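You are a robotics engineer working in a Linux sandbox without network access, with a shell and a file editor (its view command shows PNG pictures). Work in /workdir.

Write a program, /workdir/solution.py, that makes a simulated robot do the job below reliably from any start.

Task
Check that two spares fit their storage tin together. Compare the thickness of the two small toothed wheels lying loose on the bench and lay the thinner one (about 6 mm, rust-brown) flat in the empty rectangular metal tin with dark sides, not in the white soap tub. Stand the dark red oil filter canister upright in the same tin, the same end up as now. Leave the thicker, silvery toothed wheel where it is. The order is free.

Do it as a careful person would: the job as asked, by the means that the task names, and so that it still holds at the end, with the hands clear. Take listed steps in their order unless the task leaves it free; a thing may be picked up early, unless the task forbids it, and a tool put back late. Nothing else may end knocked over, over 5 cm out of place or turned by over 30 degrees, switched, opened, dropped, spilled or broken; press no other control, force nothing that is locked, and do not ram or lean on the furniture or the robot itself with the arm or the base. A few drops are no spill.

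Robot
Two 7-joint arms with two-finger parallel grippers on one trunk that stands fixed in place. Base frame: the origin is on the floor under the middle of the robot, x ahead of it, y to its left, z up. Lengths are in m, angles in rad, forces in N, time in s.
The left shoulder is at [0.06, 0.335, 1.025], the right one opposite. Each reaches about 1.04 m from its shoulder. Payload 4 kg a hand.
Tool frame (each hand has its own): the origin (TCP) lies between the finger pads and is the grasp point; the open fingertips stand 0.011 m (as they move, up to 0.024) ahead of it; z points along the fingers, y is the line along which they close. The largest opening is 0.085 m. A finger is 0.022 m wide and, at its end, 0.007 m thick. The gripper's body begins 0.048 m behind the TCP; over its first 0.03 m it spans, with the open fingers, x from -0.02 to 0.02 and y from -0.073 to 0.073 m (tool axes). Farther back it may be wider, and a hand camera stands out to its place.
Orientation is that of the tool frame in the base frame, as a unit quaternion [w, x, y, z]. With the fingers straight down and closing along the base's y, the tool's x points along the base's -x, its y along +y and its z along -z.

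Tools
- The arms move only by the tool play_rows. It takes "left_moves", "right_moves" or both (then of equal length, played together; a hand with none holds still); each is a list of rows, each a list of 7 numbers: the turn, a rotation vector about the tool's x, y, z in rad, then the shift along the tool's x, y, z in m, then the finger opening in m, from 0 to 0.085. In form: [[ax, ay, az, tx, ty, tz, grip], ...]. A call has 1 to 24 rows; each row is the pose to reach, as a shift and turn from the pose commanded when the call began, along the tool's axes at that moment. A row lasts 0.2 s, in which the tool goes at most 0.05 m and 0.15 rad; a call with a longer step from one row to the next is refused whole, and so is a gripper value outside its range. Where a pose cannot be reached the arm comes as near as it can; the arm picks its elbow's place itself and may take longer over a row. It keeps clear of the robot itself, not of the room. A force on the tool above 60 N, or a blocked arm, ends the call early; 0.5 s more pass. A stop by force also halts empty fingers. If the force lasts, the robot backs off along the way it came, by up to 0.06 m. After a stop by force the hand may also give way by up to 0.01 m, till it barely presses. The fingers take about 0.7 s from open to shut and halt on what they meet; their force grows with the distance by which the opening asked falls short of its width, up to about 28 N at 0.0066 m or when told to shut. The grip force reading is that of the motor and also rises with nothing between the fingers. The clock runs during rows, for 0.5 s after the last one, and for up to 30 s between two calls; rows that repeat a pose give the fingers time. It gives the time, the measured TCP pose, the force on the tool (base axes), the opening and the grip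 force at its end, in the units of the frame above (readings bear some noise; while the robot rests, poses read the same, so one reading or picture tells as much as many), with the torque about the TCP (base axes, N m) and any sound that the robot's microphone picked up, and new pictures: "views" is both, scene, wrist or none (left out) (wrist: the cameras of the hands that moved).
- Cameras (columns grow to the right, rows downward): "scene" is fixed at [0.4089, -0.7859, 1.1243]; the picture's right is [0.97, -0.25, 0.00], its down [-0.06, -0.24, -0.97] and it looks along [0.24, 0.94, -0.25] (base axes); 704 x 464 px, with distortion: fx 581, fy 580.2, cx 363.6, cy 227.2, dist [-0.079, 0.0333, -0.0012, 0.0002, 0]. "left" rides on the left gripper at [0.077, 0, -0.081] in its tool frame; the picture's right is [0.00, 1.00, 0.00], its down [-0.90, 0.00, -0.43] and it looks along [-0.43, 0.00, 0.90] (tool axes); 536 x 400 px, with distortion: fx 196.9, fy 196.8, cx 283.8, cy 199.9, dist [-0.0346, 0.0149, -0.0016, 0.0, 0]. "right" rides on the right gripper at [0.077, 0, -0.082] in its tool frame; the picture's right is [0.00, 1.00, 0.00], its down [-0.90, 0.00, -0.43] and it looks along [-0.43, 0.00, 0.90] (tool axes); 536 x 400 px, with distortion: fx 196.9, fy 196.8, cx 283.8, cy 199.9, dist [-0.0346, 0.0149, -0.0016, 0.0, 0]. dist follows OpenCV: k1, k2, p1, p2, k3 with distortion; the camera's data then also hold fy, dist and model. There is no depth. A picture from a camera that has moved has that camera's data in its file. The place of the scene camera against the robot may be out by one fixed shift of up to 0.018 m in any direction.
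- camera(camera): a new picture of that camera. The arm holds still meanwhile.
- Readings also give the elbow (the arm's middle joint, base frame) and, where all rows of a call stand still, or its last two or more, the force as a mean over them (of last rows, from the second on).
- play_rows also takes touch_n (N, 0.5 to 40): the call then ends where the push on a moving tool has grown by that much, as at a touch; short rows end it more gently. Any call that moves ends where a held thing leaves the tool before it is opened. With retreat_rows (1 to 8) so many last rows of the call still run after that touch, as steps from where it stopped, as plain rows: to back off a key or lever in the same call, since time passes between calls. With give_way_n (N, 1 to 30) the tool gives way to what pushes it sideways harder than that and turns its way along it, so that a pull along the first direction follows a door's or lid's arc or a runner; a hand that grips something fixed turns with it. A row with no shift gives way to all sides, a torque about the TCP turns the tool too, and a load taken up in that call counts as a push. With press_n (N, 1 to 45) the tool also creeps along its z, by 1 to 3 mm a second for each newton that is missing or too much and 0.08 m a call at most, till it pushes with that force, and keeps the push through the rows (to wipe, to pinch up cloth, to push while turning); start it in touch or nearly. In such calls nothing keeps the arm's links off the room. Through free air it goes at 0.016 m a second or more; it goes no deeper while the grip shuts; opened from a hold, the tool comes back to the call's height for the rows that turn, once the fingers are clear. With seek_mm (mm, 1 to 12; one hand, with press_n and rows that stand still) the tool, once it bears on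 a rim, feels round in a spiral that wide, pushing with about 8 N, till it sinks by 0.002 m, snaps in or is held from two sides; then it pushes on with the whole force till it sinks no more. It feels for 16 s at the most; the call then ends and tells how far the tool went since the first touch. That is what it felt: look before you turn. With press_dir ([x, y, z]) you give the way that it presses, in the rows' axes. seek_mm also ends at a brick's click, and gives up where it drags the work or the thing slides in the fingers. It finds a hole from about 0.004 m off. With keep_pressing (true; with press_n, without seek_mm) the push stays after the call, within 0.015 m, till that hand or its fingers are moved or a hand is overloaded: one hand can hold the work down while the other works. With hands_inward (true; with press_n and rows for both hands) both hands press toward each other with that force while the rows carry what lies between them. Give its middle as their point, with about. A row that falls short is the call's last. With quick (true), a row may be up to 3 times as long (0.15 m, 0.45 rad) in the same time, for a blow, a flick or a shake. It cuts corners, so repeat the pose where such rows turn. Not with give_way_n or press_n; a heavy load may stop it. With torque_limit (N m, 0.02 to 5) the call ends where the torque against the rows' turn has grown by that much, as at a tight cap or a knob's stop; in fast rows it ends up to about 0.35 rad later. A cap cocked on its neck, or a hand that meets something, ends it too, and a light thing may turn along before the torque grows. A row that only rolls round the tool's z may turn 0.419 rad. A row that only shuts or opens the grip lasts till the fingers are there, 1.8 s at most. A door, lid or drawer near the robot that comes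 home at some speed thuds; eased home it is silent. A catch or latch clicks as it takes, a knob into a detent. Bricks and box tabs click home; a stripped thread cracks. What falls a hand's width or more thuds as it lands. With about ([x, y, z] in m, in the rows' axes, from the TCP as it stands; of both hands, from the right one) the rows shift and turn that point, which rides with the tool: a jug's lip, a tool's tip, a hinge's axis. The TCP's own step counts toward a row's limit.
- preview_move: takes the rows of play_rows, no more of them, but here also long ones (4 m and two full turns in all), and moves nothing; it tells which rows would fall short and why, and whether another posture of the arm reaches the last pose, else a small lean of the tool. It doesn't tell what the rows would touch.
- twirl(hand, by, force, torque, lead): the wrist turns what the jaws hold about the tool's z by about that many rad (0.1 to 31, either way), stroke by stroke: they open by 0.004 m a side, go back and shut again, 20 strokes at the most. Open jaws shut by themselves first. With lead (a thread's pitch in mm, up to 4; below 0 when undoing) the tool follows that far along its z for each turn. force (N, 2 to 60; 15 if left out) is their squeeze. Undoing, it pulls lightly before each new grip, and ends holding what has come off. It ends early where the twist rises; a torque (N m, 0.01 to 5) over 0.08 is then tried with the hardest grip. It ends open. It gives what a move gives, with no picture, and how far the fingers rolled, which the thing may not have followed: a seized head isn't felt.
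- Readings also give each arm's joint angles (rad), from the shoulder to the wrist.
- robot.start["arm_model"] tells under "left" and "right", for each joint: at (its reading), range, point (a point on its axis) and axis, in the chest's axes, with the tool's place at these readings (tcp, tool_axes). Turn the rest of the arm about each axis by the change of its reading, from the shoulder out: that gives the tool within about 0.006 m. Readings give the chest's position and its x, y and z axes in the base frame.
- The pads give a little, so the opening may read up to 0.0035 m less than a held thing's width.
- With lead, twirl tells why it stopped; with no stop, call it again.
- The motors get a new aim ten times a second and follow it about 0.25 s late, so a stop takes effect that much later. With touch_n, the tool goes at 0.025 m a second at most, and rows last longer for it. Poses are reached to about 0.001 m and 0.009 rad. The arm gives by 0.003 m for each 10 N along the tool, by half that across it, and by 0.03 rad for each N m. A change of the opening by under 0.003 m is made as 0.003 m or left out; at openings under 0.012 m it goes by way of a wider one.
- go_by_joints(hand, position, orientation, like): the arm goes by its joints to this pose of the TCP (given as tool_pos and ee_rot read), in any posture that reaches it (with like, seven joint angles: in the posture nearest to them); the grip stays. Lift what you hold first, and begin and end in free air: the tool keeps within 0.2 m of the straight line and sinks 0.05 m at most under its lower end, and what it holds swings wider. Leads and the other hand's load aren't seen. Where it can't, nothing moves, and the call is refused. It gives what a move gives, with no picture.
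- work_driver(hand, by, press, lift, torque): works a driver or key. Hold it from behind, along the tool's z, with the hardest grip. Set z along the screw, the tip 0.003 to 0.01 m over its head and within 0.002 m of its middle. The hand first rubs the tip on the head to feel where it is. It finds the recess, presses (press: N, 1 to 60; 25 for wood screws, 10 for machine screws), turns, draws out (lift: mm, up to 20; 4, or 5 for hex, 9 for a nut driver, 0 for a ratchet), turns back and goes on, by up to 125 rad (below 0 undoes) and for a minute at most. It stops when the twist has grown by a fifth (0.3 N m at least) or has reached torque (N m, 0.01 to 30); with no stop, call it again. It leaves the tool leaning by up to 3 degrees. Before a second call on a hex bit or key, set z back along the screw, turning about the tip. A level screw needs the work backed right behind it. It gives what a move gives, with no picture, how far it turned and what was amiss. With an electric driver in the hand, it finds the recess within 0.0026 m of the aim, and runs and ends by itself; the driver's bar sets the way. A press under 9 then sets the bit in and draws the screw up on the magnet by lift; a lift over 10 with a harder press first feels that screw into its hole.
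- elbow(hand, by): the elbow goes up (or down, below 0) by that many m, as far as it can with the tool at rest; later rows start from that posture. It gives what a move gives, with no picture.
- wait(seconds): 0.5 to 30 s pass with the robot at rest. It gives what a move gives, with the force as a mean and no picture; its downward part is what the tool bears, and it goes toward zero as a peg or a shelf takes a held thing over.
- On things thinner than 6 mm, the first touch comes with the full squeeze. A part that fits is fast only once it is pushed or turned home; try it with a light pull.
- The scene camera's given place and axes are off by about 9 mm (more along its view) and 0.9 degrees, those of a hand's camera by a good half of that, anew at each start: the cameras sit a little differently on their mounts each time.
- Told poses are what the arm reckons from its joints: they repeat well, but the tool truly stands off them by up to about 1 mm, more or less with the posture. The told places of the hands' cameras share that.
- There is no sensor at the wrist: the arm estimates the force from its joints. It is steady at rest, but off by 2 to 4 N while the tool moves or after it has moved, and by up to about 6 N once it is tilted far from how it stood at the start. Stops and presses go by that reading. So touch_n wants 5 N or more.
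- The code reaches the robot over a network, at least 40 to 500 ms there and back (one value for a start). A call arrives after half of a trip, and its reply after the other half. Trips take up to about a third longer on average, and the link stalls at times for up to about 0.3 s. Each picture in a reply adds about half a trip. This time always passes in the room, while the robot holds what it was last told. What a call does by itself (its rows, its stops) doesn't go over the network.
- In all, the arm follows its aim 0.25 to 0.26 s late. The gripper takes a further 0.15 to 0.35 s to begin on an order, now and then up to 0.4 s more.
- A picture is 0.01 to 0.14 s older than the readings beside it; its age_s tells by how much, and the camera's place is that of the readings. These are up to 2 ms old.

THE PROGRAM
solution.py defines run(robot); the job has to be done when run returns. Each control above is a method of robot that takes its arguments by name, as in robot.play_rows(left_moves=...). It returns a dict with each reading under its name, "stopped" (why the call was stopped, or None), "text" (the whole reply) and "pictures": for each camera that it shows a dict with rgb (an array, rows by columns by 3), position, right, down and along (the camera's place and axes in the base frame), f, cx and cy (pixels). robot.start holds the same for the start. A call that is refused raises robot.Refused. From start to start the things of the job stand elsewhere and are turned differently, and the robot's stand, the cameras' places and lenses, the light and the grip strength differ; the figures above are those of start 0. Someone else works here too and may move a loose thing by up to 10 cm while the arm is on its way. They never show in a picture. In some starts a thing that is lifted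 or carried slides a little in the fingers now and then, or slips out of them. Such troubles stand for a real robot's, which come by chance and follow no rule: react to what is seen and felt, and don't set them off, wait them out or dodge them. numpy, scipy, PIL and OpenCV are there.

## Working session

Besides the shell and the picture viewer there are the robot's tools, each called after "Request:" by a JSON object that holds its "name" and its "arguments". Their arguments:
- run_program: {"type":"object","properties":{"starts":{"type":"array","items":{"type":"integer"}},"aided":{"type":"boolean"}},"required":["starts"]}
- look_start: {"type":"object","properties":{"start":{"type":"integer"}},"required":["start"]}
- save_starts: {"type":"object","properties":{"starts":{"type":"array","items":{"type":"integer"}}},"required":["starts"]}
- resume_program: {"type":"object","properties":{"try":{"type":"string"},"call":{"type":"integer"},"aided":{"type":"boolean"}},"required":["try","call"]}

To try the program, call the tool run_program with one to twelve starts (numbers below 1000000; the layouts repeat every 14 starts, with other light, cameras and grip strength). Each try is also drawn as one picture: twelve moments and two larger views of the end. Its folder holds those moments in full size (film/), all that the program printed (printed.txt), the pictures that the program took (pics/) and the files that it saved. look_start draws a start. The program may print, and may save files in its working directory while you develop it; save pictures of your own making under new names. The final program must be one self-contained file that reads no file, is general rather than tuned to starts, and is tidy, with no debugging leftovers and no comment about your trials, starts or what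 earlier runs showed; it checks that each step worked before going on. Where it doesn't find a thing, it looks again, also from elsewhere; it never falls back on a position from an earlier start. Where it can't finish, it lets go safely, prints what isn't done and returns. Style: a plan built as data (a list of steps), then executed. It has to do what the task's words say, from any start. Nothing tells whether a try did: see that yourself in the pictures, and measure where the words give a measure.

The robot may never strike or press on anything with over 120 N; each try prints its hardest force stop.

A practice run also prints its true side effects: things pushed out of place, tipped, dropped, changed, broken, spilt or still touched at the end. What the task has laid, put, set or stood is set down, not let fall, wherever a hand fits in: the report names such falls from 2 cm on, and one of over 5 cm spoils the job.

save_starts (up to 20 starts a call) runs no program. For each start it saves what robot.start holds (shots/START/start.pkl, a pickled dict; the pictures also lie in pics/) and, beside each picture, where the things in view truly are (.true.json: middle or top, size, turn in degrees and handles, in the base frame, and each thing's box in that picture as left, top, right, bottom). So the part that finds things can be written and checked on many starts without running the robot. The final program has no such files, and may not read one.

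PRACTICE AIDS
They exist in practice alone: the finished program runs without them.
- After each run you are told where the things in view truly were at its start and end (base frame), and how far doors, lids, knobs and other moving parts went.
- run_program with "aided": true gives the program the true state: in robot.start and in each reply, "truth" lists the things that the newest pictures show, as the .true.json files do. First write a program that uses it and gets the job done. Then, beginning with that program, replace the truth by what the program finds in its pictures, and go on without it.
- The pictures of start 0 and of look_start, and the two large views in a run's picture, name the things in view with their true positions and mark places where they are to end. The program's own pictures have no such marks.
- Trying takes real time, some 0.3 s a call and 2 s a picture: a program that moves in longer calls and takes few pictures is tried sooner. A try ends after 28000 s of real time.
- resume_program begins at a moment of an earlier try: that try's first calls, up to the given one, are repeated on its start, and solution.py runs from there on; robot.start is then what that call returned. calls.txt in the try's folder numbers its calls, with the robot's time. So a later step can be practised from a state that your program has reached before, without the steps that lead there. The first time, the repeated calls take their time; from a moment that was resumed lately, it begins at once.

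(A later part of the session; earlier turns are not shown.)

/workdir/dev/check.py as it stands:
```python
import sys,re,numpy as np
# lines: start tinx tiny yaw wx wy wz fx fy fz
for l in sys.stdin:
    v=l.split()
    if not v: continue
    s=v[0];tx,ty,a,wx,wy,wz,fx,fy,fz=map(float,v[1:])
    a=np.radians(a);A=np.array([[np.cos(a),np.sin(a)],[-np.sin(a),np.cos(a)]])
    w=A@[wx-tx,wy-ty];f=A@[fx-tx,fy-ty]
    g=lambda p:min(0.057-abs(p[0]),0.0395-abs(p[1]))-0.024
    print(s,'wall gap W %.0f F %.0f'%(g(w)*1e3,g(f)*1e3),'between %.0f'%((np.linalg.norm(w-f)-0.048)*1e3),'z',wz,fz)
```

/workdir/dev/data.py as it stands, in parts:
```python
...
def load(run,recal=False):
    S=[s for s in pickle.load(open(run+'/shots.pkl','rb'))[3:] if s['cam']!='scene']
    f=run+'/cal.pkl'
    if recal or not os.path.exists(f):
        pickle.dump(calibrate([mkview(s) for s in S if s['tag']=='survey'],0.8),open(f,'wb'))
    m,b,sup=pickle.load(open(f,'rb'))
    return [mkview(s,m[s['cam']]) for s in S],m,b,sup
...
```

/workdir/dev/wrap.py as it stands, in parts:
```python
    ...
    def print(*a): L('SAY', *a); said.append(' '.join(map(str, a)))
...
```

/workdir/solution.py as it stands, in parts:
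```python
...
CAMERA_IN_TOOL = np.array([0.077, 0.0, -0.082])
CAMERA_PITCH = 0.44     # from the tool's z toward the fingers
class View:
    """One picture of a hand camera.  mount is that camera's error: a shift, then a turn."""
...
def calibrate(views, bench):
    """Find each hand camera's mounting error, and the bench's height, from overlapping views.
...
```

View /workdir/runs/017_start104/film.png

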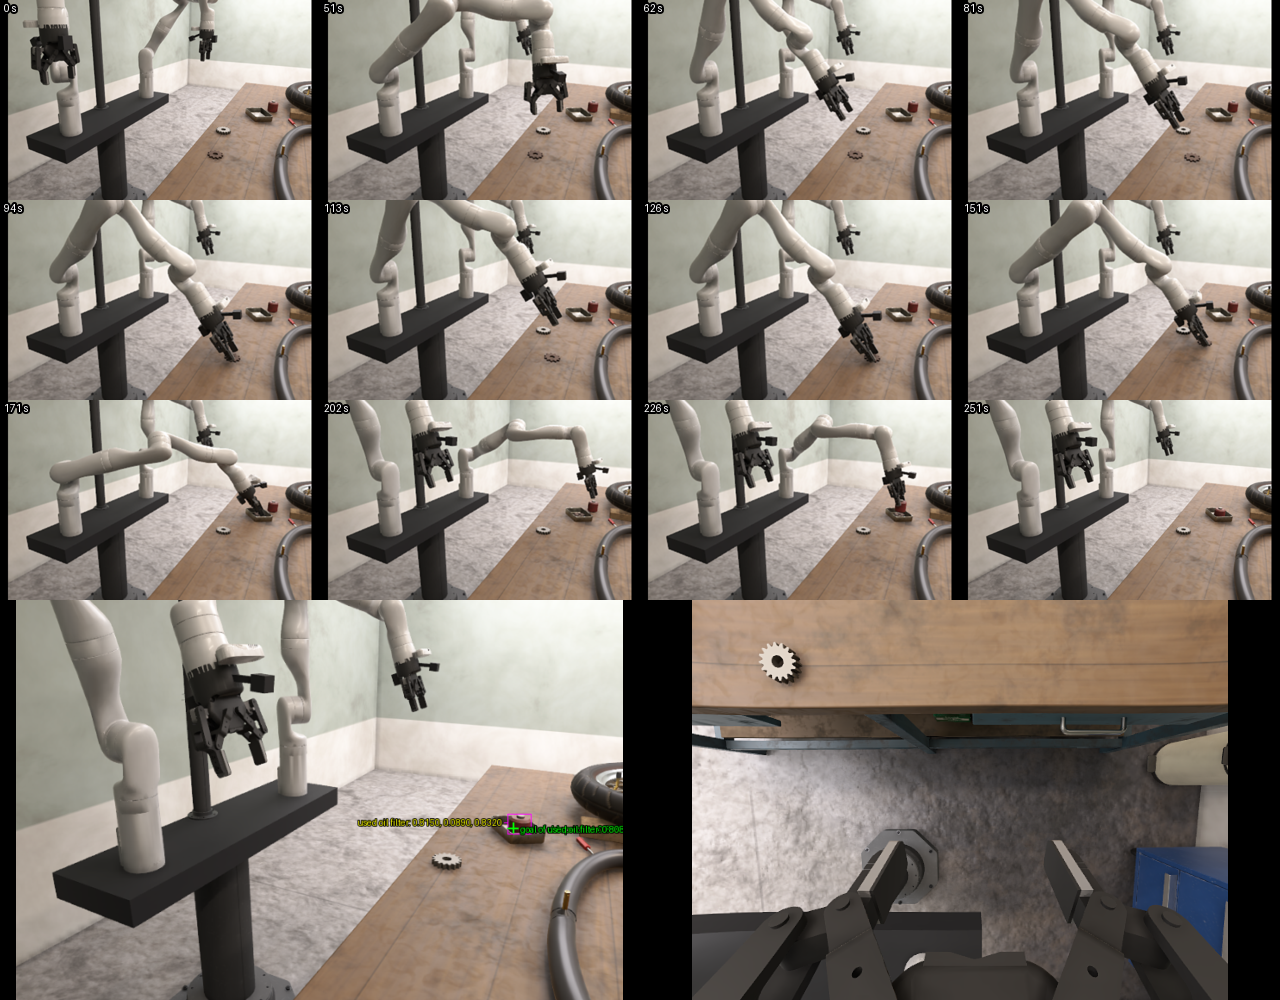

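Request:
{"name": "run_program", "arguments": {"starts": [112,113,114,115,116,117,118,119,120,121,122,123]}}

```text
start 112: the program ran to its end; ended at 170 s after 88 calls; force stops 0; side effects: none; picture: runs/018_start112/film.png
truly, at the start (base frame, m): old sprocket middle [0.607, -0.265, 0.803], turned -174.0 degrees; bolt tray top [0.73, -0.19, 0.804], turned -111.0 degrees; used oil filter middle [0.732, 0.123, 0.828], turned 56.0 degrees; gear wheel middle [0.65, -0.07, 0.806], turned -90.0 degrees; tin of bolts middle [0.73, -0.19, 0.814], turned -111.0 degrees
truly, at the end (base frame, m): old sprocket middle [0.722, -0.209, 0.807], turned -145.0 degrees; bolt tray top [0.73, -0.19, 0.804], turned -111.0 degrees; used oil filter middle [0.751, -0.166, 0.832], turned 36.0 degrees
truly, parts that move: fourteenth length of the rear tyre bead turns from 0 (shut) to 85 (open) degrees: -0 at the start, -0 to -0 on the way, -0 at the end; thirteenth length of the rear tyre bead turns from 0 (shut) to 85 (open) degrees: -0 at the start, -0 to -0 on the way, -0 at the end; fifteenth length of the rear tyre bead turns from 0 (shut) to 85 (open) degrees: -0 at the start, -0 to -0 on the way, -0 at the end; left bench drawer slides from 0 (shut) to 330 (open) mm: 0 at the start, 0 to 0 on the way, 0 at the end; twelfth length of the rear tyre bead turns from 0 (shut) to 85 (open) degrees: -0 at the start, -0 to -0 on the way, -0 at the end; sixteenth length of the rear tyre bead turns from 0 (shut) to 85 (open) degrees: -0 at the start, -0 to -0 on the way, -0 at the end; eleventh length of the rear tyre bead turns from 0 (shut) to 85 (open) degrees: -0 at the start, -0 to -0 on the way, -0 at the end; right bench drawer slides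 from 0 (shut) to 330 (open) mm: 0 at the start, 0 to 0 on the way, 0 at the end
The brown wheel is about 6 mm thick, the silvery one about 12 mm.
Trying to lay the thin wheel flat in the tin: the thin wheel is not where it was.
The thin wheel and the oil filter fit in the tin together.

start 113: the program ran to its end; ended at 264 s after 116 calls; force stops 0; side effects: none; picture: runs/018_start113/film.png
truly, at the start (base frame, m): old sprocket middle [0.632, -0.217, 0.803], turned -34.0 degrees; used oil filter middle [0.627, 0.304, 0.828], turned 11.0 degrees; gear wheel middle [0.65, -0.02, 0.806], turned -90.0 degrees
truly, at the end (base frame, m): old sprocket middle [0.743, 0.087, 0.807], turned 4.0 degrees; bolt tray top [0.757, 0.074, 0.804], turned -83.0 degrees; used oil filter middle [0.772, 0.045, 0.832], turned -5.0 degrees
truly, parts that move: fourteenth length of the rear tyre bead turns from 0 (shut) to 85 (open) degrees: -0 at the start, -0 to -0 on the way, -0 at the end; thirteenth length of the rear tyre bead turns from 0 (shut) to 85 (open) degrees: -0 at the start, -0 to -0 on the way, -0 at the end; fifteenth length of the rear tyre bead turns from 0 (shut) to 85 (open) degrees: -0 at the start, -0 to -0 on the way, -0 at the end; left bench drawer slides from 0 (shut) to 330 (open) mm: 0 at the start, 0 to 0 on the way, 0 at the end; twelfth length of the rear tyre bead turns from 0 (shut) to 85 (open) degrees: -0 at the start, -0 to -0 on the way, -0 at the end; sixteenth length of the rear tyre bead turns from 0 (shut) to 85 (open) degrees: -0 at the start, -0 to -0 on the way, -0 at the end; right bench drawer slides from 0 (shut) to 330 (open) mm: 0 at the start, 0 to 0 on the way, 0 at the end
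The brown wheel is about 6 mm thick, the silvery one about 12 mm.
Trying to lay the thin wheel flat in the tin: the thin wheel slipped out of the fingers.
Trying to lay the thin wheel flat in the tin: the thin wheel is not where it was.
The thin wheel and the oil filter fit in the tin together.

start 114: the program ran to its end; ended at 179 s after 76 calls; force stops 0; side effects: none; picture: runs/018_start114/film.png
truly, at the start (base frame, m): old sprocket middle [0.703, -0.165, 0.803], turned 159.0 degrees; bolt tray top [0.852, -0.054, 0.804], turned 180.0 degrees; used oil filter middle [0.892, 0.289, 0.828], turned 49.0 degrees
truly, at the end (base frame, m): old sprocket middle [0.872, -0.051, 0.807], turned -166.0 degrees; bolt tray top [0.852, -0.054, 0.804], turned 180.0 degrees; used oil filter middle [0.822, -0.064, 0.832], turned 24.0 degrees
truly, parts that move: left bench drawer slides from 0 (shut) to 330 (open) mm: 0 at the start, 0 to 0 on the way, 0 at the end; thirteenth length of the rear tyre bead turns from 0 (shut) to 85 (open) degrees: -0 at the start, -0 to -0 on the way, -0 at the end; fourteenth length of the rear tyre bead turns from 0 (shut) to 85 (open) degrees: -0 at the start, -0 to -0 on the way, -0 at the end; twelfth length of the rear tyre bead turns from 0 (shut) to 85 (open) degrees: -0 at the start, -0 to -0 on the way, -0 at the end; fifteenth length of the rear tyre bead turns from 0 (shut) to 85 (open) degrees: -0 at the start, -0 to -0 on the way, -0 at the end; eleventh length of the rear tyre bead turns from 0 (shut) to 85 (open) degrees: -0 at the start, -0 to -0 on the way, -0 at the end; tenth length of the rear tyre bead turns from 0 (shut) to 85 (open) degrees: -0 at the start, -0 to -0 on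 the way, -0 at the end
The brown wheel is about 5 mm thick, the silvery one about 12 mm.
The thin wheel and the oil filter fit in the tin together.

start 115: the program ran to its end; ended at 158 s after 76 calls; force stops 0; side effects: none; picture: runs/018_start115/film.png
truly, at the start (base frame, m): old sprocket middle [0.72, -0.18, 0.803], turned -100.0 degrees; bolt tray top [0.847, 0.239, 0.804], turned -175.0 degrees; used oil filter middle [0.771, 0.098, 0.828], turned -161.0 degrees
truly, at the end (base frame, m): old sprocket middle [0.867, 0.236, 0.807], turned -107.0 degrees; bolt tray top [0.847, 0.239, 0.804], turned -175.0 degrees; used oil filter middle [0.817, 0.249, 0.832], turned -150.0 degrees
truly, parts that move: left bench drawer slides from 0 (shut) to 330 (open) mm: 0 at the start, 0 to 0 on the way, 0 at the end; thirteenth length of the rear tyre bead turns from 0 (shut) to 85 (open) degrees: -0 at the start, -0 to -0 on the way, -0 at the end; fourteenth length of the rear tyre bead turns from 0 (shut) to 85 (open) degrees: -0 at the start, -0 to -0 on the way, -0 at the end; twelfth length of the rear tyre bead turns from 0 (shut) to 85 (open) degrees: -0 at the start, -0 to -0 on the way, -0 at the end; fifteenth length of the rear tyre bead turns from 0 (shut) to 85 (open) degrees: -0 at the start, -0 to -0 on the way, -0 at the end; eleventh length of the rear tyre bead turns from 0 (shut) to 85 (open) degrees: -0 at the start, -0 to -0 on the way, -0 at the end; sixteenth length of the rear tyre bead turns from 0 (shut) to 85 (open) degrees: -0 at the start, -0 to -0 on the way, -0 at the end; first length of the rear tyre bead turns from 0 (shut) to 85 (open) degrees: -0 at the start, -0 to -0 on the way, -0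 at the end
The brown wheel is about 5 mm thick, the silvery one about 12 mm.
The thin wheel and the oil filter fit in the tin together.

start 116: the program ran to its end; ended at 180 s after 77 calls; force stops 0; side effects: none; picture: runs/018_start116/film.png
truly, at the start (base frame, m): old sprocket middle [0.742, -0.289, 0.803], turned 31.0 degrees; bolt tray top [0.822, 0.093, 0.804], turned 85.0 degrees; used oil filter middle [0.809, 0.241, 0.828], turned 94.0 degrees
truly, at the end (base frame, m): old sprocket middle [0.836, 0.108, 0.807], turned 43.0 degrees; bolt tray top [0.822, 0.093, 0.804], turned 85.0 degrees; used oil filter middle [0.809, 0.065, 0.832], turned 82.0 degrees
truly, parts that move: fourteenth length of the rear tyre bead turns from 0 (shut) to 85 (open) degrees: -0 at the start, -0 to -0 on the way, -0 at the end; left bench drawer slides from 0 (shut) to 330 (open) mm: 0 at the start, 0 to 0 on the way, 0 at the end; thirteenth length of the rear tyre bead turns from 0 (shut) to 85 (open) degrees: -0 at the start, -0 to -0 on the way, -0 at the end; fifteenth length of the rear tyre bead turns from 0 (shut) to 85 (open) degrees: -0 at the start, -0 to -0 on the way, -0 at the end; twelfth length of the rear tyre bead turns from 0 (shut) to 85 (open) degrees: -0 at the start, -0 to -0 on the way, -0 at the end; right bench drawer slides from 0 (shut) to 330 (open) mm: 0 at the start, 0 to 0 on the way, 0 at the end
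The brown wheel is about 7 mm thick, the silvery one about 12 mm.
The thin wheel and the oil filter fit in the tin together.

start 117: the program ran to its end; ended at 157 s after 77 calls; force stops 0; side effects: none; picture: runs/018_start117/film.png
truly, at the start (base frame, m): old sprocket middle [0.655, -0.367, 0.803], turned -119.0 degrees; bolt tray top [0.771, -0.052, 0.804], turned -49.0 degrees; used oil filter middle [0.673, 0.167, 0.828], turned -9.0 degrees; gear wheel middle [0.65, -0.07, 0.806], turned -90.0 degrees; tin of bolts middle [0.771, -0.052, 0.814], turned -49.0 degrees
truly, at the end (base frame, m): old sprocket middle [0.751, -0.047, 0.807], turned -93.0 degrees; bolt tray top [0.77, -0.051, 0.804], turned -49.0 degrees; used oil filter middle [0.8, -0.066, 0.832], turned -28.0 degrees
truly, parts that move: fourteenth length of the rear tyre bead turns from 0 (shut) to 85 (open) degrees: -0 at the start, -0 to -0 on the way, -0 at the end; left bench drawer slides from 0 (shut) to 330 (open) mm: 0 at the start, 0 to 0 on the way, 0 at the end; thirteenth length of the rear tyre bead turns from 0 (shut) to 85 (open) degrees: -0 at the start, -0 to -0 on the way, -0 at the end; twelfth length of the rear tyre bead turns from 0 (shut) to 85 (open) degrees: -0 at the start, -0 to -0 on the way, -0 at the end; fifteenth length of the rear tyre bead turns from 0 (shut) to 85 (open) degrees: -0 at the start, -0 to -0 on the way, -0 at the end; right bench drawer slides from 0 (shut) to 330 (open) mm: 0 at the start, 0 to 0 on the way, 0 at the end
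The brown wheel is about 3 mm thick, the silvery one about 10 mm.
The thin wheel and the oil filter fit in the tin together.

start 118: the program ran to its end; ended at 173 s after 100 calls; force stops 0; side effects: none; picture: runs/018_start118/film.png
truly, at the start (base frame, m): old sprocket middle [0.723, -0.316, 0.803], turned 171.0 degrees; bolt tray top [0.808, 0.12, 0.804], turned 122.0 degrees; used oil filter middle [0.863, 0.242, 0.828], turned -137.0 degrees; tin of bolts middle [0.808, 0.12, 0.814], turned 122.0 degrees
truly, at the end (base frame, m): old sprocket middle [0.828, 0.113, 0.807], turned -162.0 degrees; bolt tray top [0.808, 0.12, 0.804], turned 122.0 degrees; used oil filter middle [0.782, 0.139, 0.832], turned -145.0 degrees
truly, parts that move: thirteenth length of the rear tyre bead turns from 0 (shut) to 85 (open) degrees: -0 at the start, -0 to -0 on the way, -0 at the end; fourteenth length of the rear tyre bead turns from 0 (shut) to 85 (open) degrees: -0 at the start, -0 to -0 on the way, -0 at the end; left bench drawer slides from 0 (shut) to 330 (open) mm: 0 at the start, 0 to 0 on the way, 0 at the end; twelfth length of the rear tyre bead turns from 0 (shut) to 85 (open) degrees: -0 at the start, -0 to -0 on the way, -0 at the end; fifteenth length of the rear tyre bead turns from 0 (shut) to 85 (open) degrees: -0 at the start, -0 to -0 on the way, -0 at the end; sixteenth length of the rear tyre bead turns from 0 (shut) to 85 (open) degrees: -0 at the start, -0 to -0 on the way, -0 at the end; eleventh length of the rear tyre bead turns from 0 (shut) to 85 (open) degrees: -0 at the start, -0 to -0 on the way, -0 at the end; right bench drawer slides from 0 (shut) to 330 (open) mm: 0 at the start, 0 to 0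 on the way, 0 at the end
The brown wheel is about 4 mm thick, the silvery one about 10 mm.
Trying to stand the filter upright in the tin: the oil filter is not where it was.
Trying to stand the filter upright in the tin: the oil filter slipped out of the fingers.
The thin wheel and the oil filter fit in the tin together.

start 119: the program ran to its end; ended at 166 s after 75 calls; force stops 0; side effects: none; picture: runs/018_start119/film.png
truly, at the start (base frame, m): old sprocket middle [0.733, -0.237, 0.803], turned 122.0 degrees; bolt tray top [0.812, -0.056, 0.804], turned -4.0 degrees; used oil filter middle [0.838, 0.216, 0.828], turned 11.0 degrees; gear wheel middle [0.7, -0.02, 0.806], turned -90.0 degrees
truly, at the end (base frame, m): old sprocket middle [0.792, -0.055, 0.807], turned 152.0 degrees; bolt tray top [0.812, -0.056, 0.804], turned -4.0 degrees; used oil filter middle [0.842, -0.044, 0.832], turned -5.0 degrees
truly, parts that move: thirteenth length of the rear tyre bead turns from 0 (shut) to 85 (open) degrees: -0 at the start, -0 to -0 on the way, -0 at the end; left bench drawer slides from 0 (shut) to 330 (open) mm: 0 at the start, 0 to 0 on the way, 0 at the end; fourteenth length of the rear tyre bead turns from 0 (shut) to 85 (open) degrees: -0 at the start, -0 to -0 on the way, -0 at the end; fifteenth length of the rear tyre bead turns from 0 (shut) to 85 (open) degrees: -0 at the start, -0 to -0 on the way, -0 at the end
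The brown wheel is about 4 mm thick, the silvery one about 12 mm.
The thin wheel and the oil filter fit in the tin together.

start 120: the program ran to its end; ended at 169 s after 75 calls; force stops 0; side effects: none; picture: runs/018_start120/film.png
truly, at the start (base frame, m): old sprocket middle [0.808, -0.338, 0.803], turned -19.0 degrees; bolt tray top [0.838, -0.016, 0.804], turned 79.0 degrees; used oil filter middle [0.69, 0.086, 0.828], turned -61.0 degrees; gear wheel middle [0.7, -0.12, 0.806], turned -90.0 degrees
truly, at the end (base frame, m): old sprocket middle [0.848, -0.034, 0.807], turned -25.0 degrees; bolt tray top [0.838, -0.017, 0.804], turned 79.0 degrees; used oil filter middle [0.832, 0.015, 0.832], turned -62.0 degrees
truly, parts that move: thirteenth length of the rear tyre bead turns from 0 (shut) to 85 (open) degrees: -0 at the start, -0 to -0 on the way, -0 at the end; fourteenth length of the rear tyre bead turns from 0 (shut) to 85 (open) degrees: -0 at the start, -0 to -0 on the way, -0 at the end; left bench drawer slides from 0 (shut) to 330 (open) mm: 0 at the start, 0 to 0 on the way, 0 at the end; twelfth length of the rear tyre bead turns from 0 (shut) to 85 (open) degrees: -0 at the start, -0 to -0 on the way, -0 at the end; fifteenth length of the rear tyre bead turns from 0 (shut) to 85 (open) degrees: -0 at the start, -0 to -0 on the way, -0 at the end; sixteenth length of the rear tyre bead turns from 0 (shut) to 85 (open) degrees: -0 at the start, -0 to -0 on the way, -0 at the end; first length of the rear tyre bead turns from 0 (shut) to 85 (open) degrees: -0 at the start, -0 to -0 on the way, -0 at the end
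The brown wheel is about 5 mm thick, the silvery one about 12 mm.
The thin wheel and the oil filter fit in the tin together.

start 121: the program ran to its end; ended at 139 s after 76 calls; force stops 0; side effects: none; picture: runs/018_start121/film.png
truly, at the start (base frame, m): old sprocket middle [0.892, -0.347, 0.803], turned 133.0 degrees; bolt tray top [0.767, -0.003, 0.804], turned -83.0 degrees; used oil filter middle [0.852, 0.114, 0.828], turned 167.0 degrees; gear wheel middle [0.75, -0.12, 0.806], turned -90.0 degrees
truly, at the end (base frame, m): old sprocket middle [0.782, -0.017, 0.807], turned 146.0 degrees; bolt tray top [0.767, -0.004, 0.804], turned -83.0 degrees; used oil filter middle [0.754, 0.024, 0.832], turned 159.0 degrees
truly, parts that move: thirteenth length of the rear tyre bead turns from 0 (shut) to 85 (open) degrees: -0 at the start, -0 to -0 on the way, -0 at the end; left bench drawer slides from 0 (shut) to 330 (open) mm: 0 at the start, 0 to 0 on the way, 0 at the end; twelfth length of the rear tyre bead turns from 0 (shut) to 85 (open) degrees: -0 at the start, -0 to -0 on the way, -0 at the end; right bench drawer slides from 0 (shut) to 330 (open) mm: 0 at the start, 0 to 0 on the way, 0 at the end; new inner tube valve pin slides from 0 (shut) to 2 (open) mm: -0 at the start, -0 to -0 on the way, -0 at the end; fourteenth length of the rear tyre bead turns from 0 (shut) to 85 (open) degrees: -0 at the start, -0 to -0 on the way, -0 at the end; fifteenth length of the rear tyre bead turns from 0 (shut) to 85 (open) degrees: -0 at the start, -0 to -0 on the way, -0 at the end
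The brown wheel is about 7 mm thick, the silvery one about 12 mm.
The thin wheel and the oil filter fit in the tin together.

start 122: the program ran to its end; ended at 144 s after 76 calls; force stops 0; side effects: none; picture: runs/018_start122/film.png
truly, at the start (base frame, m): old sprocket middle [0.89, -0.285, 0.803], turned -92.0 degrees; bolt tray top [0.881, 0.062, 0.804], turned -122.0 degrees; used oil filter middle [0.833, 0.321, 0.828], turned 11.0 degrees; gear wheel middle [0.75, -0.02, 0.806], turned -90.0 degrees
truly, at the end (base frame, m): old sprocket middle [0.865, 0.037, 0.807], turned -38.0 degrees; bolt tray top [0.881, 0.062, 0.804], turned -122.0 degrees; used oil filter middle [0.9, 0.079, 0.832], turned -4.0 degrees
truly, parts that move: fourteenth length of the rear tyre bead turns from 0 (shut) to 85 (open) degrees: -0 at the start, -0 to -0 on the way, -0 at the end; left bench drawer slides from 0 (shut) to 330 (open) mm: 0 at the start, 0 to 0 on the way, 0 at the end; thirteenth length of the rear tyre bead turns from 0 (shut) to 85 (open) degrees: -0 at the start, -0 to -0 on the way, -0 at the end; fifteenth length of the rear tyre bead turns from 0 (shut) to 85 (open) degrees: -0 at the start, -0 to -0 on the way, -0 at the end; twelfth length of the rear tyre bead turns from 0 (shut) to 85 (open) degrees: -0 at the start, -0 to -0 on the way, -0 at the end; eleventh length of the rear tyre bead turns from 0 (shut) to 85 (open) degrees: -0 at the start, -0 to -0 on the way, -0 at the end
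The brown wheel is about 7 mm thick, the silvery one about 12 mm.
The thin wheel and the oil filter fit in the tin together.

start 123: the program ran to its end; ended at 154 s after 76 calls; force stops 0; side effects: none; picture: runs/018_start123/film.png
truly, at the start (base frame, m): old sprocket middle [0.655, -0.258, 0.803], turned -152.0 degrees; bolt tray top [0.772, 0.07, 0.804], turned -173.0 degrees; used oil filter middle [0.69, 0.171, 0.828], turned -140.0 degrees; gear wheel middle [0.7, -0.12, 0.806], turned -90.0 degrees
truly, at the end (base frame, m): old sprocket middle [0.76, 0.056, 0.807], turned 176.0 degrees; bolt tray top [0.772, 0.07, 0.804], turned -173.0 degrees; used oil filter middle [0.801, 0.086, 0.832], turned -144.0 degrees
truly, parts that move: left bench drawer slides from 0 (shut) to 330 (open) mm: 0 at the start, 0 to 0 on the way, 0 at the end; twelfth length of the rear tyre bead turns from 0 (shut) to 85 (open) degrees: -0 at the start, -0 to -0 on the way, -0 at the end; fourteenth length of the rear tyre bead turns from 0 (shut) to 85 (open) degrees: -0 at the start, -0 to -0 on the way, -0 at the end; thirteenth length of the rear tyre bead turns from 0 (shut) to 85 (open) degrees: -0 at the start, -0 to -0 on the way, -0 at the end
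The brown wheel is about 6 mm thick, the silvery one about 13 mm.
The thin wheel and the oil filter fit in the tin together.
```

```bash
cd /workdir && python dev/check.py <<'E'
112 .73 -.19 -111 .722 -.209 .807 .751 -.166 .832
113 .757 .074 -83 .743 .087 .807 .772 .045 .832
114 .852 -.054 180 .872 -.051 .807 .822 -.064 .832
115 .847 .239 -175 .867 .236 .807 .817 .249 .832
116 .822 .093 85 .836 .108 .807 .809 .065 .832
117 .77 -.051 -49 .751 -.047 .807 .8 -.066 .832
118 .808 .12 122 .828 .113 .807 .782 .139 .832
119 .812 -.056 -4 .792 -.055 .807 .842 -.044 .832
120 .838 -.017 79 .848 -.034 .807 .832 .015 .832
121 .767 -.004 -83 .782 -.017 .807 .754 .024 .832
122 .881 .062 -122 .865 .037 .807 .9 .079 .832
123 .772 .07 -173 .76 .056 .807 .801 .086 .832
E
cp solution.py /workdir/dev/final_v1.py; head -c 1500 runs/018_start117/calls.txt; ls runs/018_start117/pics | head -60; cat dev/t_cal.py | head -60
```

```text
112 wall gap W 12 F 3 between 4 z 0.807 0.832
113 wall gap W 3 F 2 between 3 z 0.807 0.832
114 wall gap W 12 F 3 between 4 z 0.807 0.832
115 wall gap W 11 F 3 between 4 z 0.807 0.832
116 wall gap W 3 F 4 between 3 z 0.807 0.832
117 wall gap W 4 F 2 between 5 z 0.807 0.832
118 wall gap W 2 F 3 between 5 z 0.807 0.832
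119 wall gap W 13 F 1 between 3 z 0.807 0.832
120 wall gap W 2 F 3 between 4 z 0.807 0.832
121 wall gap W 2 F 4 between 2 z 0.807 0.832
122 wall gap W 3 F 8 between 7 z 0.807 0.832
123 wall gap W 3 F 2 between 3 z 0.807 0.832
1 3.3 s play_rows
2 5.9 s play_rows
3 6.2 s camera
4 6.6 s camera
5 9.4 s play_rows
6 9.8 s camera
7 10.2 s camera
8 13.1 s play_rows
9 13.4 s camera
10 13.8 s camera
11 16.8 s play_rows
12 17.1 s camera
13 17.5 s camera
14 51.0 s play_rows
15 54.4 s play_rows
16 54.7 s camera
17 56.6 s play_rows
18 56.9 s camera
19 60.3 s play_rows
20 60.6 s camera
21 62.6 s play_rows
22 62.8 s camera
23 66.5 s play_rows
24 66.9 s camera
25 68.6 s play_rows
26 68.9 s camera
27 70.7 s play_rows
28 73.0 s play_rows
29 75.8 s play_rows
30 77.2 s play_rows
31 77.5 s camera
32 79.2 s play_rows
33 79.5 s camera
34 81.8 s play_rows
35 82.1 s camera
36 86.4 s play_rows
37 87.8 s play_rows
38 89.8 s play_rows
39 90.0 s camera
40 91.8 s play_rows
41 94.4 s play_rows
42 97.4 s play_rows
43 99.0 s play_rows
44 101.2 s play_rows
45 102.8 s play_rows
46 104.9 s play_rows
47 105.2 s camera
48 107.3 s play_rows
49 107.5 s camera
50 111.5 s play_rows
51 111.8 s camera
52 113.6 s play_rows
53 113.8 s camera
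54 116.8 s play_rows
55 117.0 s camera
56 119.5 s play_rows
57 119.7 s camera
58 122.1 s play_rows
59 122.4 s camera
60 126.0 s play_rows
61 127.4 s play_rows
62 129.1 s play_rows
63 129.4 s camera
64 131.1 s play_rows
65 133.7 s play_rows
66 137.0 s play_rows
67 138.5 s play_rows
68 140.3 s play_rows
69 142.4 s play_rows
70 142.8 s camera
71 144.7 s play_rows
72 145.0 s camera
73 148.7 s play_rows
74 149.0 s camera
75 150.9 s play_rows
76 151.2 s camera
77 157.1 s play_rows
000_left.json
000_left.png
000_right.json
000_right.png
000_scene.json
000_scene.png
004_left.json
004_left.png
005_right.json
005_right.png
007_left.json
007_left.png
008_right.json
008_right.png
011_left.json
011_left.png
012_right.json
012_right.png
014_left.json
014_left.png
015_right.json
015_right.png
019_right.json
019_right.png
022_right.json
022_right.png
024_right.json
024_right.png
027_right.json
027_right.png
029_right.json
029_right.png
032_right.json
032_right.png
038_right.json
038_right.png
040_right.json
040_right.png
043_right.json
043_right.png
048_right.json
048_right.png
058_right.json
058_right.png
061_right.json
061_right.png
063_right.json
063_right.png
066_right.json
066_right.png
068_right.json
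068_right.png
070_right.json
070_right.png
073_right.json
073_right.png
078_right.json
078_right.png
086_right.json
086_right.png
from data import *
for r in RUNS:
    t=time.time();V,m,b,sup=load(r,True)
    print(r[5:],'%.1fs'%(time.time()-t),round(b,4),sup,*[np.round(x*1000,1) for x in m.values()])
```

```bash
cd /workdir && cat runs/018_start117/pics/004_left.json | head -c 900; echo; cat > dev/t_bench.py <<'E'
import sys,glob,json,os
sys.path.insert(0,'/workdir')
from solution import *
from PIL import Image
from multiprocessing import Pool
c,s=np.cos(CAMERA_PITCH),np.sin(CAMERA_PITCH)
CT=np.array([[0,1,0],[-c,0,-s],[-s,0,c]]).T
def mk(f,mount=np.zeros(6)):
    d=json.load(open(f[:-3]+'json'));d['rgb']=np.array(Image.open(f))[...,:3]
    A=np.column_stack([d['right'],d['down'],d['along']]);R=A@CT.T
    return View(f.split('_')[-1][:-4],d,np.array(d['position'])-R@CAMERA_IN_TOOL,R,0.085,mount)
def one(r):
    fs=[f for f in sorted(glob.glob(r+'/pics/*.png')) if not os.path.basename(f).startswith('000')][:8]
    V=[mk(f) for f in fs]
    m,b,sup=calibrate(V,0.8)
    return '%s %.1f %s %s'%(r[-12:],(b-.8)*1e3,sup,' '.join(str(np.round(x*1000,1)) for x in m.values()))
if __name__=='__main__':
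    with Pool(4) as p:
        for l in p.imap(one,sorted(glob.glob(sys.argv[1]))): print(l)
E
nproc; OMP_NUM_THREADS=1 python dev/t_bench.py 'runs/01[78]_*'
```

```text
{"position": [0.7212, 0.2187, 1.1298], "right": [-0.0052, -1.0, 0.0024], "down": [-0.9978, 0.0054, 0.0663], "along": [-0.0663, -0.002, -0.9978], "f": 196.9, "cx": 283.8, "cy": 199.9, "fy": 196.8, "dist": [-0.0346, 0.0149, -0.0016, 0.0, 0], "model": "radial", "age_s": 0.037}
2
017_start100 0.1 {'left': 654, 'right': 686} [  2.5   6.3   3.6  12.4 -10.    1. ] [ 0.7 -7.4  0.6  3.8 -5.5  1.9]
017_start101 0.4 {'left': 505, 'right': 784} [ 1.7 -0.8  4.5  4.5  1.3 -1.4] [-1.2 -1.9 -2.7 -0.8 -6.7  0.4]
017_start102 -0.3 {'left': 577, 'right': 648} [10.3 -4.7 -2.8 -5.7 -4.6  4.3] [-1.6  6.3 -6.3  6.1 -0.7  0.4]
017_start103 -0.2 {'left': 602, 'right': 378} [  0.6  -7.    2.7  -5.6 -10.1   7.7] [-3.4  2.4  4.1  3.8 -4.   8.2]
017_start104 0.2 {'left': 479, 'right': 640} [-2.1 -6.6 -5.2 -8.4 -2.   6.3] [ 2.2 -2.3 -2.9  7.5 -0.8  6.4]
017_start105 0.2 {'left': 449, 'right': 443} [ 0.9  8.9  2.1 -1.  -1.4  0.6] [ 7.3  1.1 -5.7  0.1  2.2 -1.3]
017_start106 0.0 {'left': 610, 'right': 483} [ 2.   2.8  5.  -6.1  1.7  2.6] [ 6.2 -0.1  6.3  5.9 -7.8  1.3]
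017_start107 0.9 {'left': 678, 'right': 662} [-3.1  6.5 -0.5 -1.4 -1.1 -3.8] [ 1.8 -2.5  4.1 -5.9  6.7  5.1]
017_start108 0.1 {'left': 596, 'right': 612} [-3.3  1.2 -6.7  5.9  3.4  6.9] [ 2.1  3.  -0.8  9.5 -6.3 -1.2]
017_start109 -0.2 {'left': 678, 'right': 699} [-2.3 -5.3  8.9  2.4 -2.8  2.7] [ -0.9  -5.1  -7.    5.6 -10.3   1.8]
017_start110 -0.0 {'left': 429, 'right': 345} [ -1.4  -1.6   3.1 -14.7   1.5  -0.8] [ 7.8  5.7  2.3  2.9 -0.1  1.5]
017_start111 -0.7 {'left': 763, 'right': 565} [ 0.1 -2.6  5.8 -3.4  2.   0.7] [-2.   1.3  0.7  0.3 -8.7 -7.4]
018_start112 0.8 {'left': 541, 'right': 257} [ 2.2 -1.6  8.9  9.3 -6.6  8.4] [-0.6  1.5  3.4 -0.5  7.5 -3.7]
018_start113 -0.4 {'left': 430, 'right': 424} [-0.1  4.2  7.3  3.5 -6.6  2.6] [ 3.1 -0.7 -8.1 -1.3 -4.4  1.1]
018_start114 -0.1 {'left': 762, 'right': 687} [ 0.6 -1.8 -6.6 -4.2 -0.2  8.1] [-1.9 -5.6 11.  -6.2  6.8 -2.1]
018_start115 -0.4 {'left': 456, 'right': 776} [-0.2  3.5  9.3 -5.   6.8  5.2] [-6.7  1.4  1.2  4.9 -1.8 -1.4]
018_start116 0.4 {'left': 600, 'right': 793} [-1.6  3.6 -2.4 -3.9 -2.6  0.1] [-2.4  0.3  6.4 14.5 -3.1  2.4]
018_start117 0.1 {'left': 451, 'right': 422} [-4.3 -2.6  9.  -0.6  3.3 -1.9] [ 2.1 -1.2  8.9  0.2 -1.6 -5.3]
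018_start118 0.8 {'left': 406, 'right': 613} [  0.5   0.1 -10.3   2.4  -0.7  -9.2] [  2.2   0.2  -7.1   2.7  -7.3 -12.1]
018_start119 1.1 {'left': 536, 'right': 421} [  3.9  -1.8  -0.3 -12.6   4.2  11.1] [ 1.   2.4 10.  -7.6  1.2 -5.9]
018_start120 0.5 {'left': 666, 'right': 458} [ 0.5 -3.3  3.7 -1.8  7.2 -8.1] [ 3.   2.9  5.5  4.  -1.1  0.4]
018_start121 0.9 {'left': 703, 'right': 629} [-1.2  0.6 -3.1 -1.6 -7.2  0.1] [ 1.8 -4.1  8.  -4.   0.2 -3.9]
018_start122 0.8 {'left': 624, 'right': 636} [-1.3 -0.9 -8.2 -4.3 -0.3 -3.8] [ 0.5 -1.  -6.7 -2.3 12.8  4.3]
018_start123 -0.1 {'left': 569, 'right': 481} [ -4.3   4.3  -1.5 -14.6   0.9  -6.1] [  1.2  -8.7  -2.8 -17.5  -1.3  -8.7]
```

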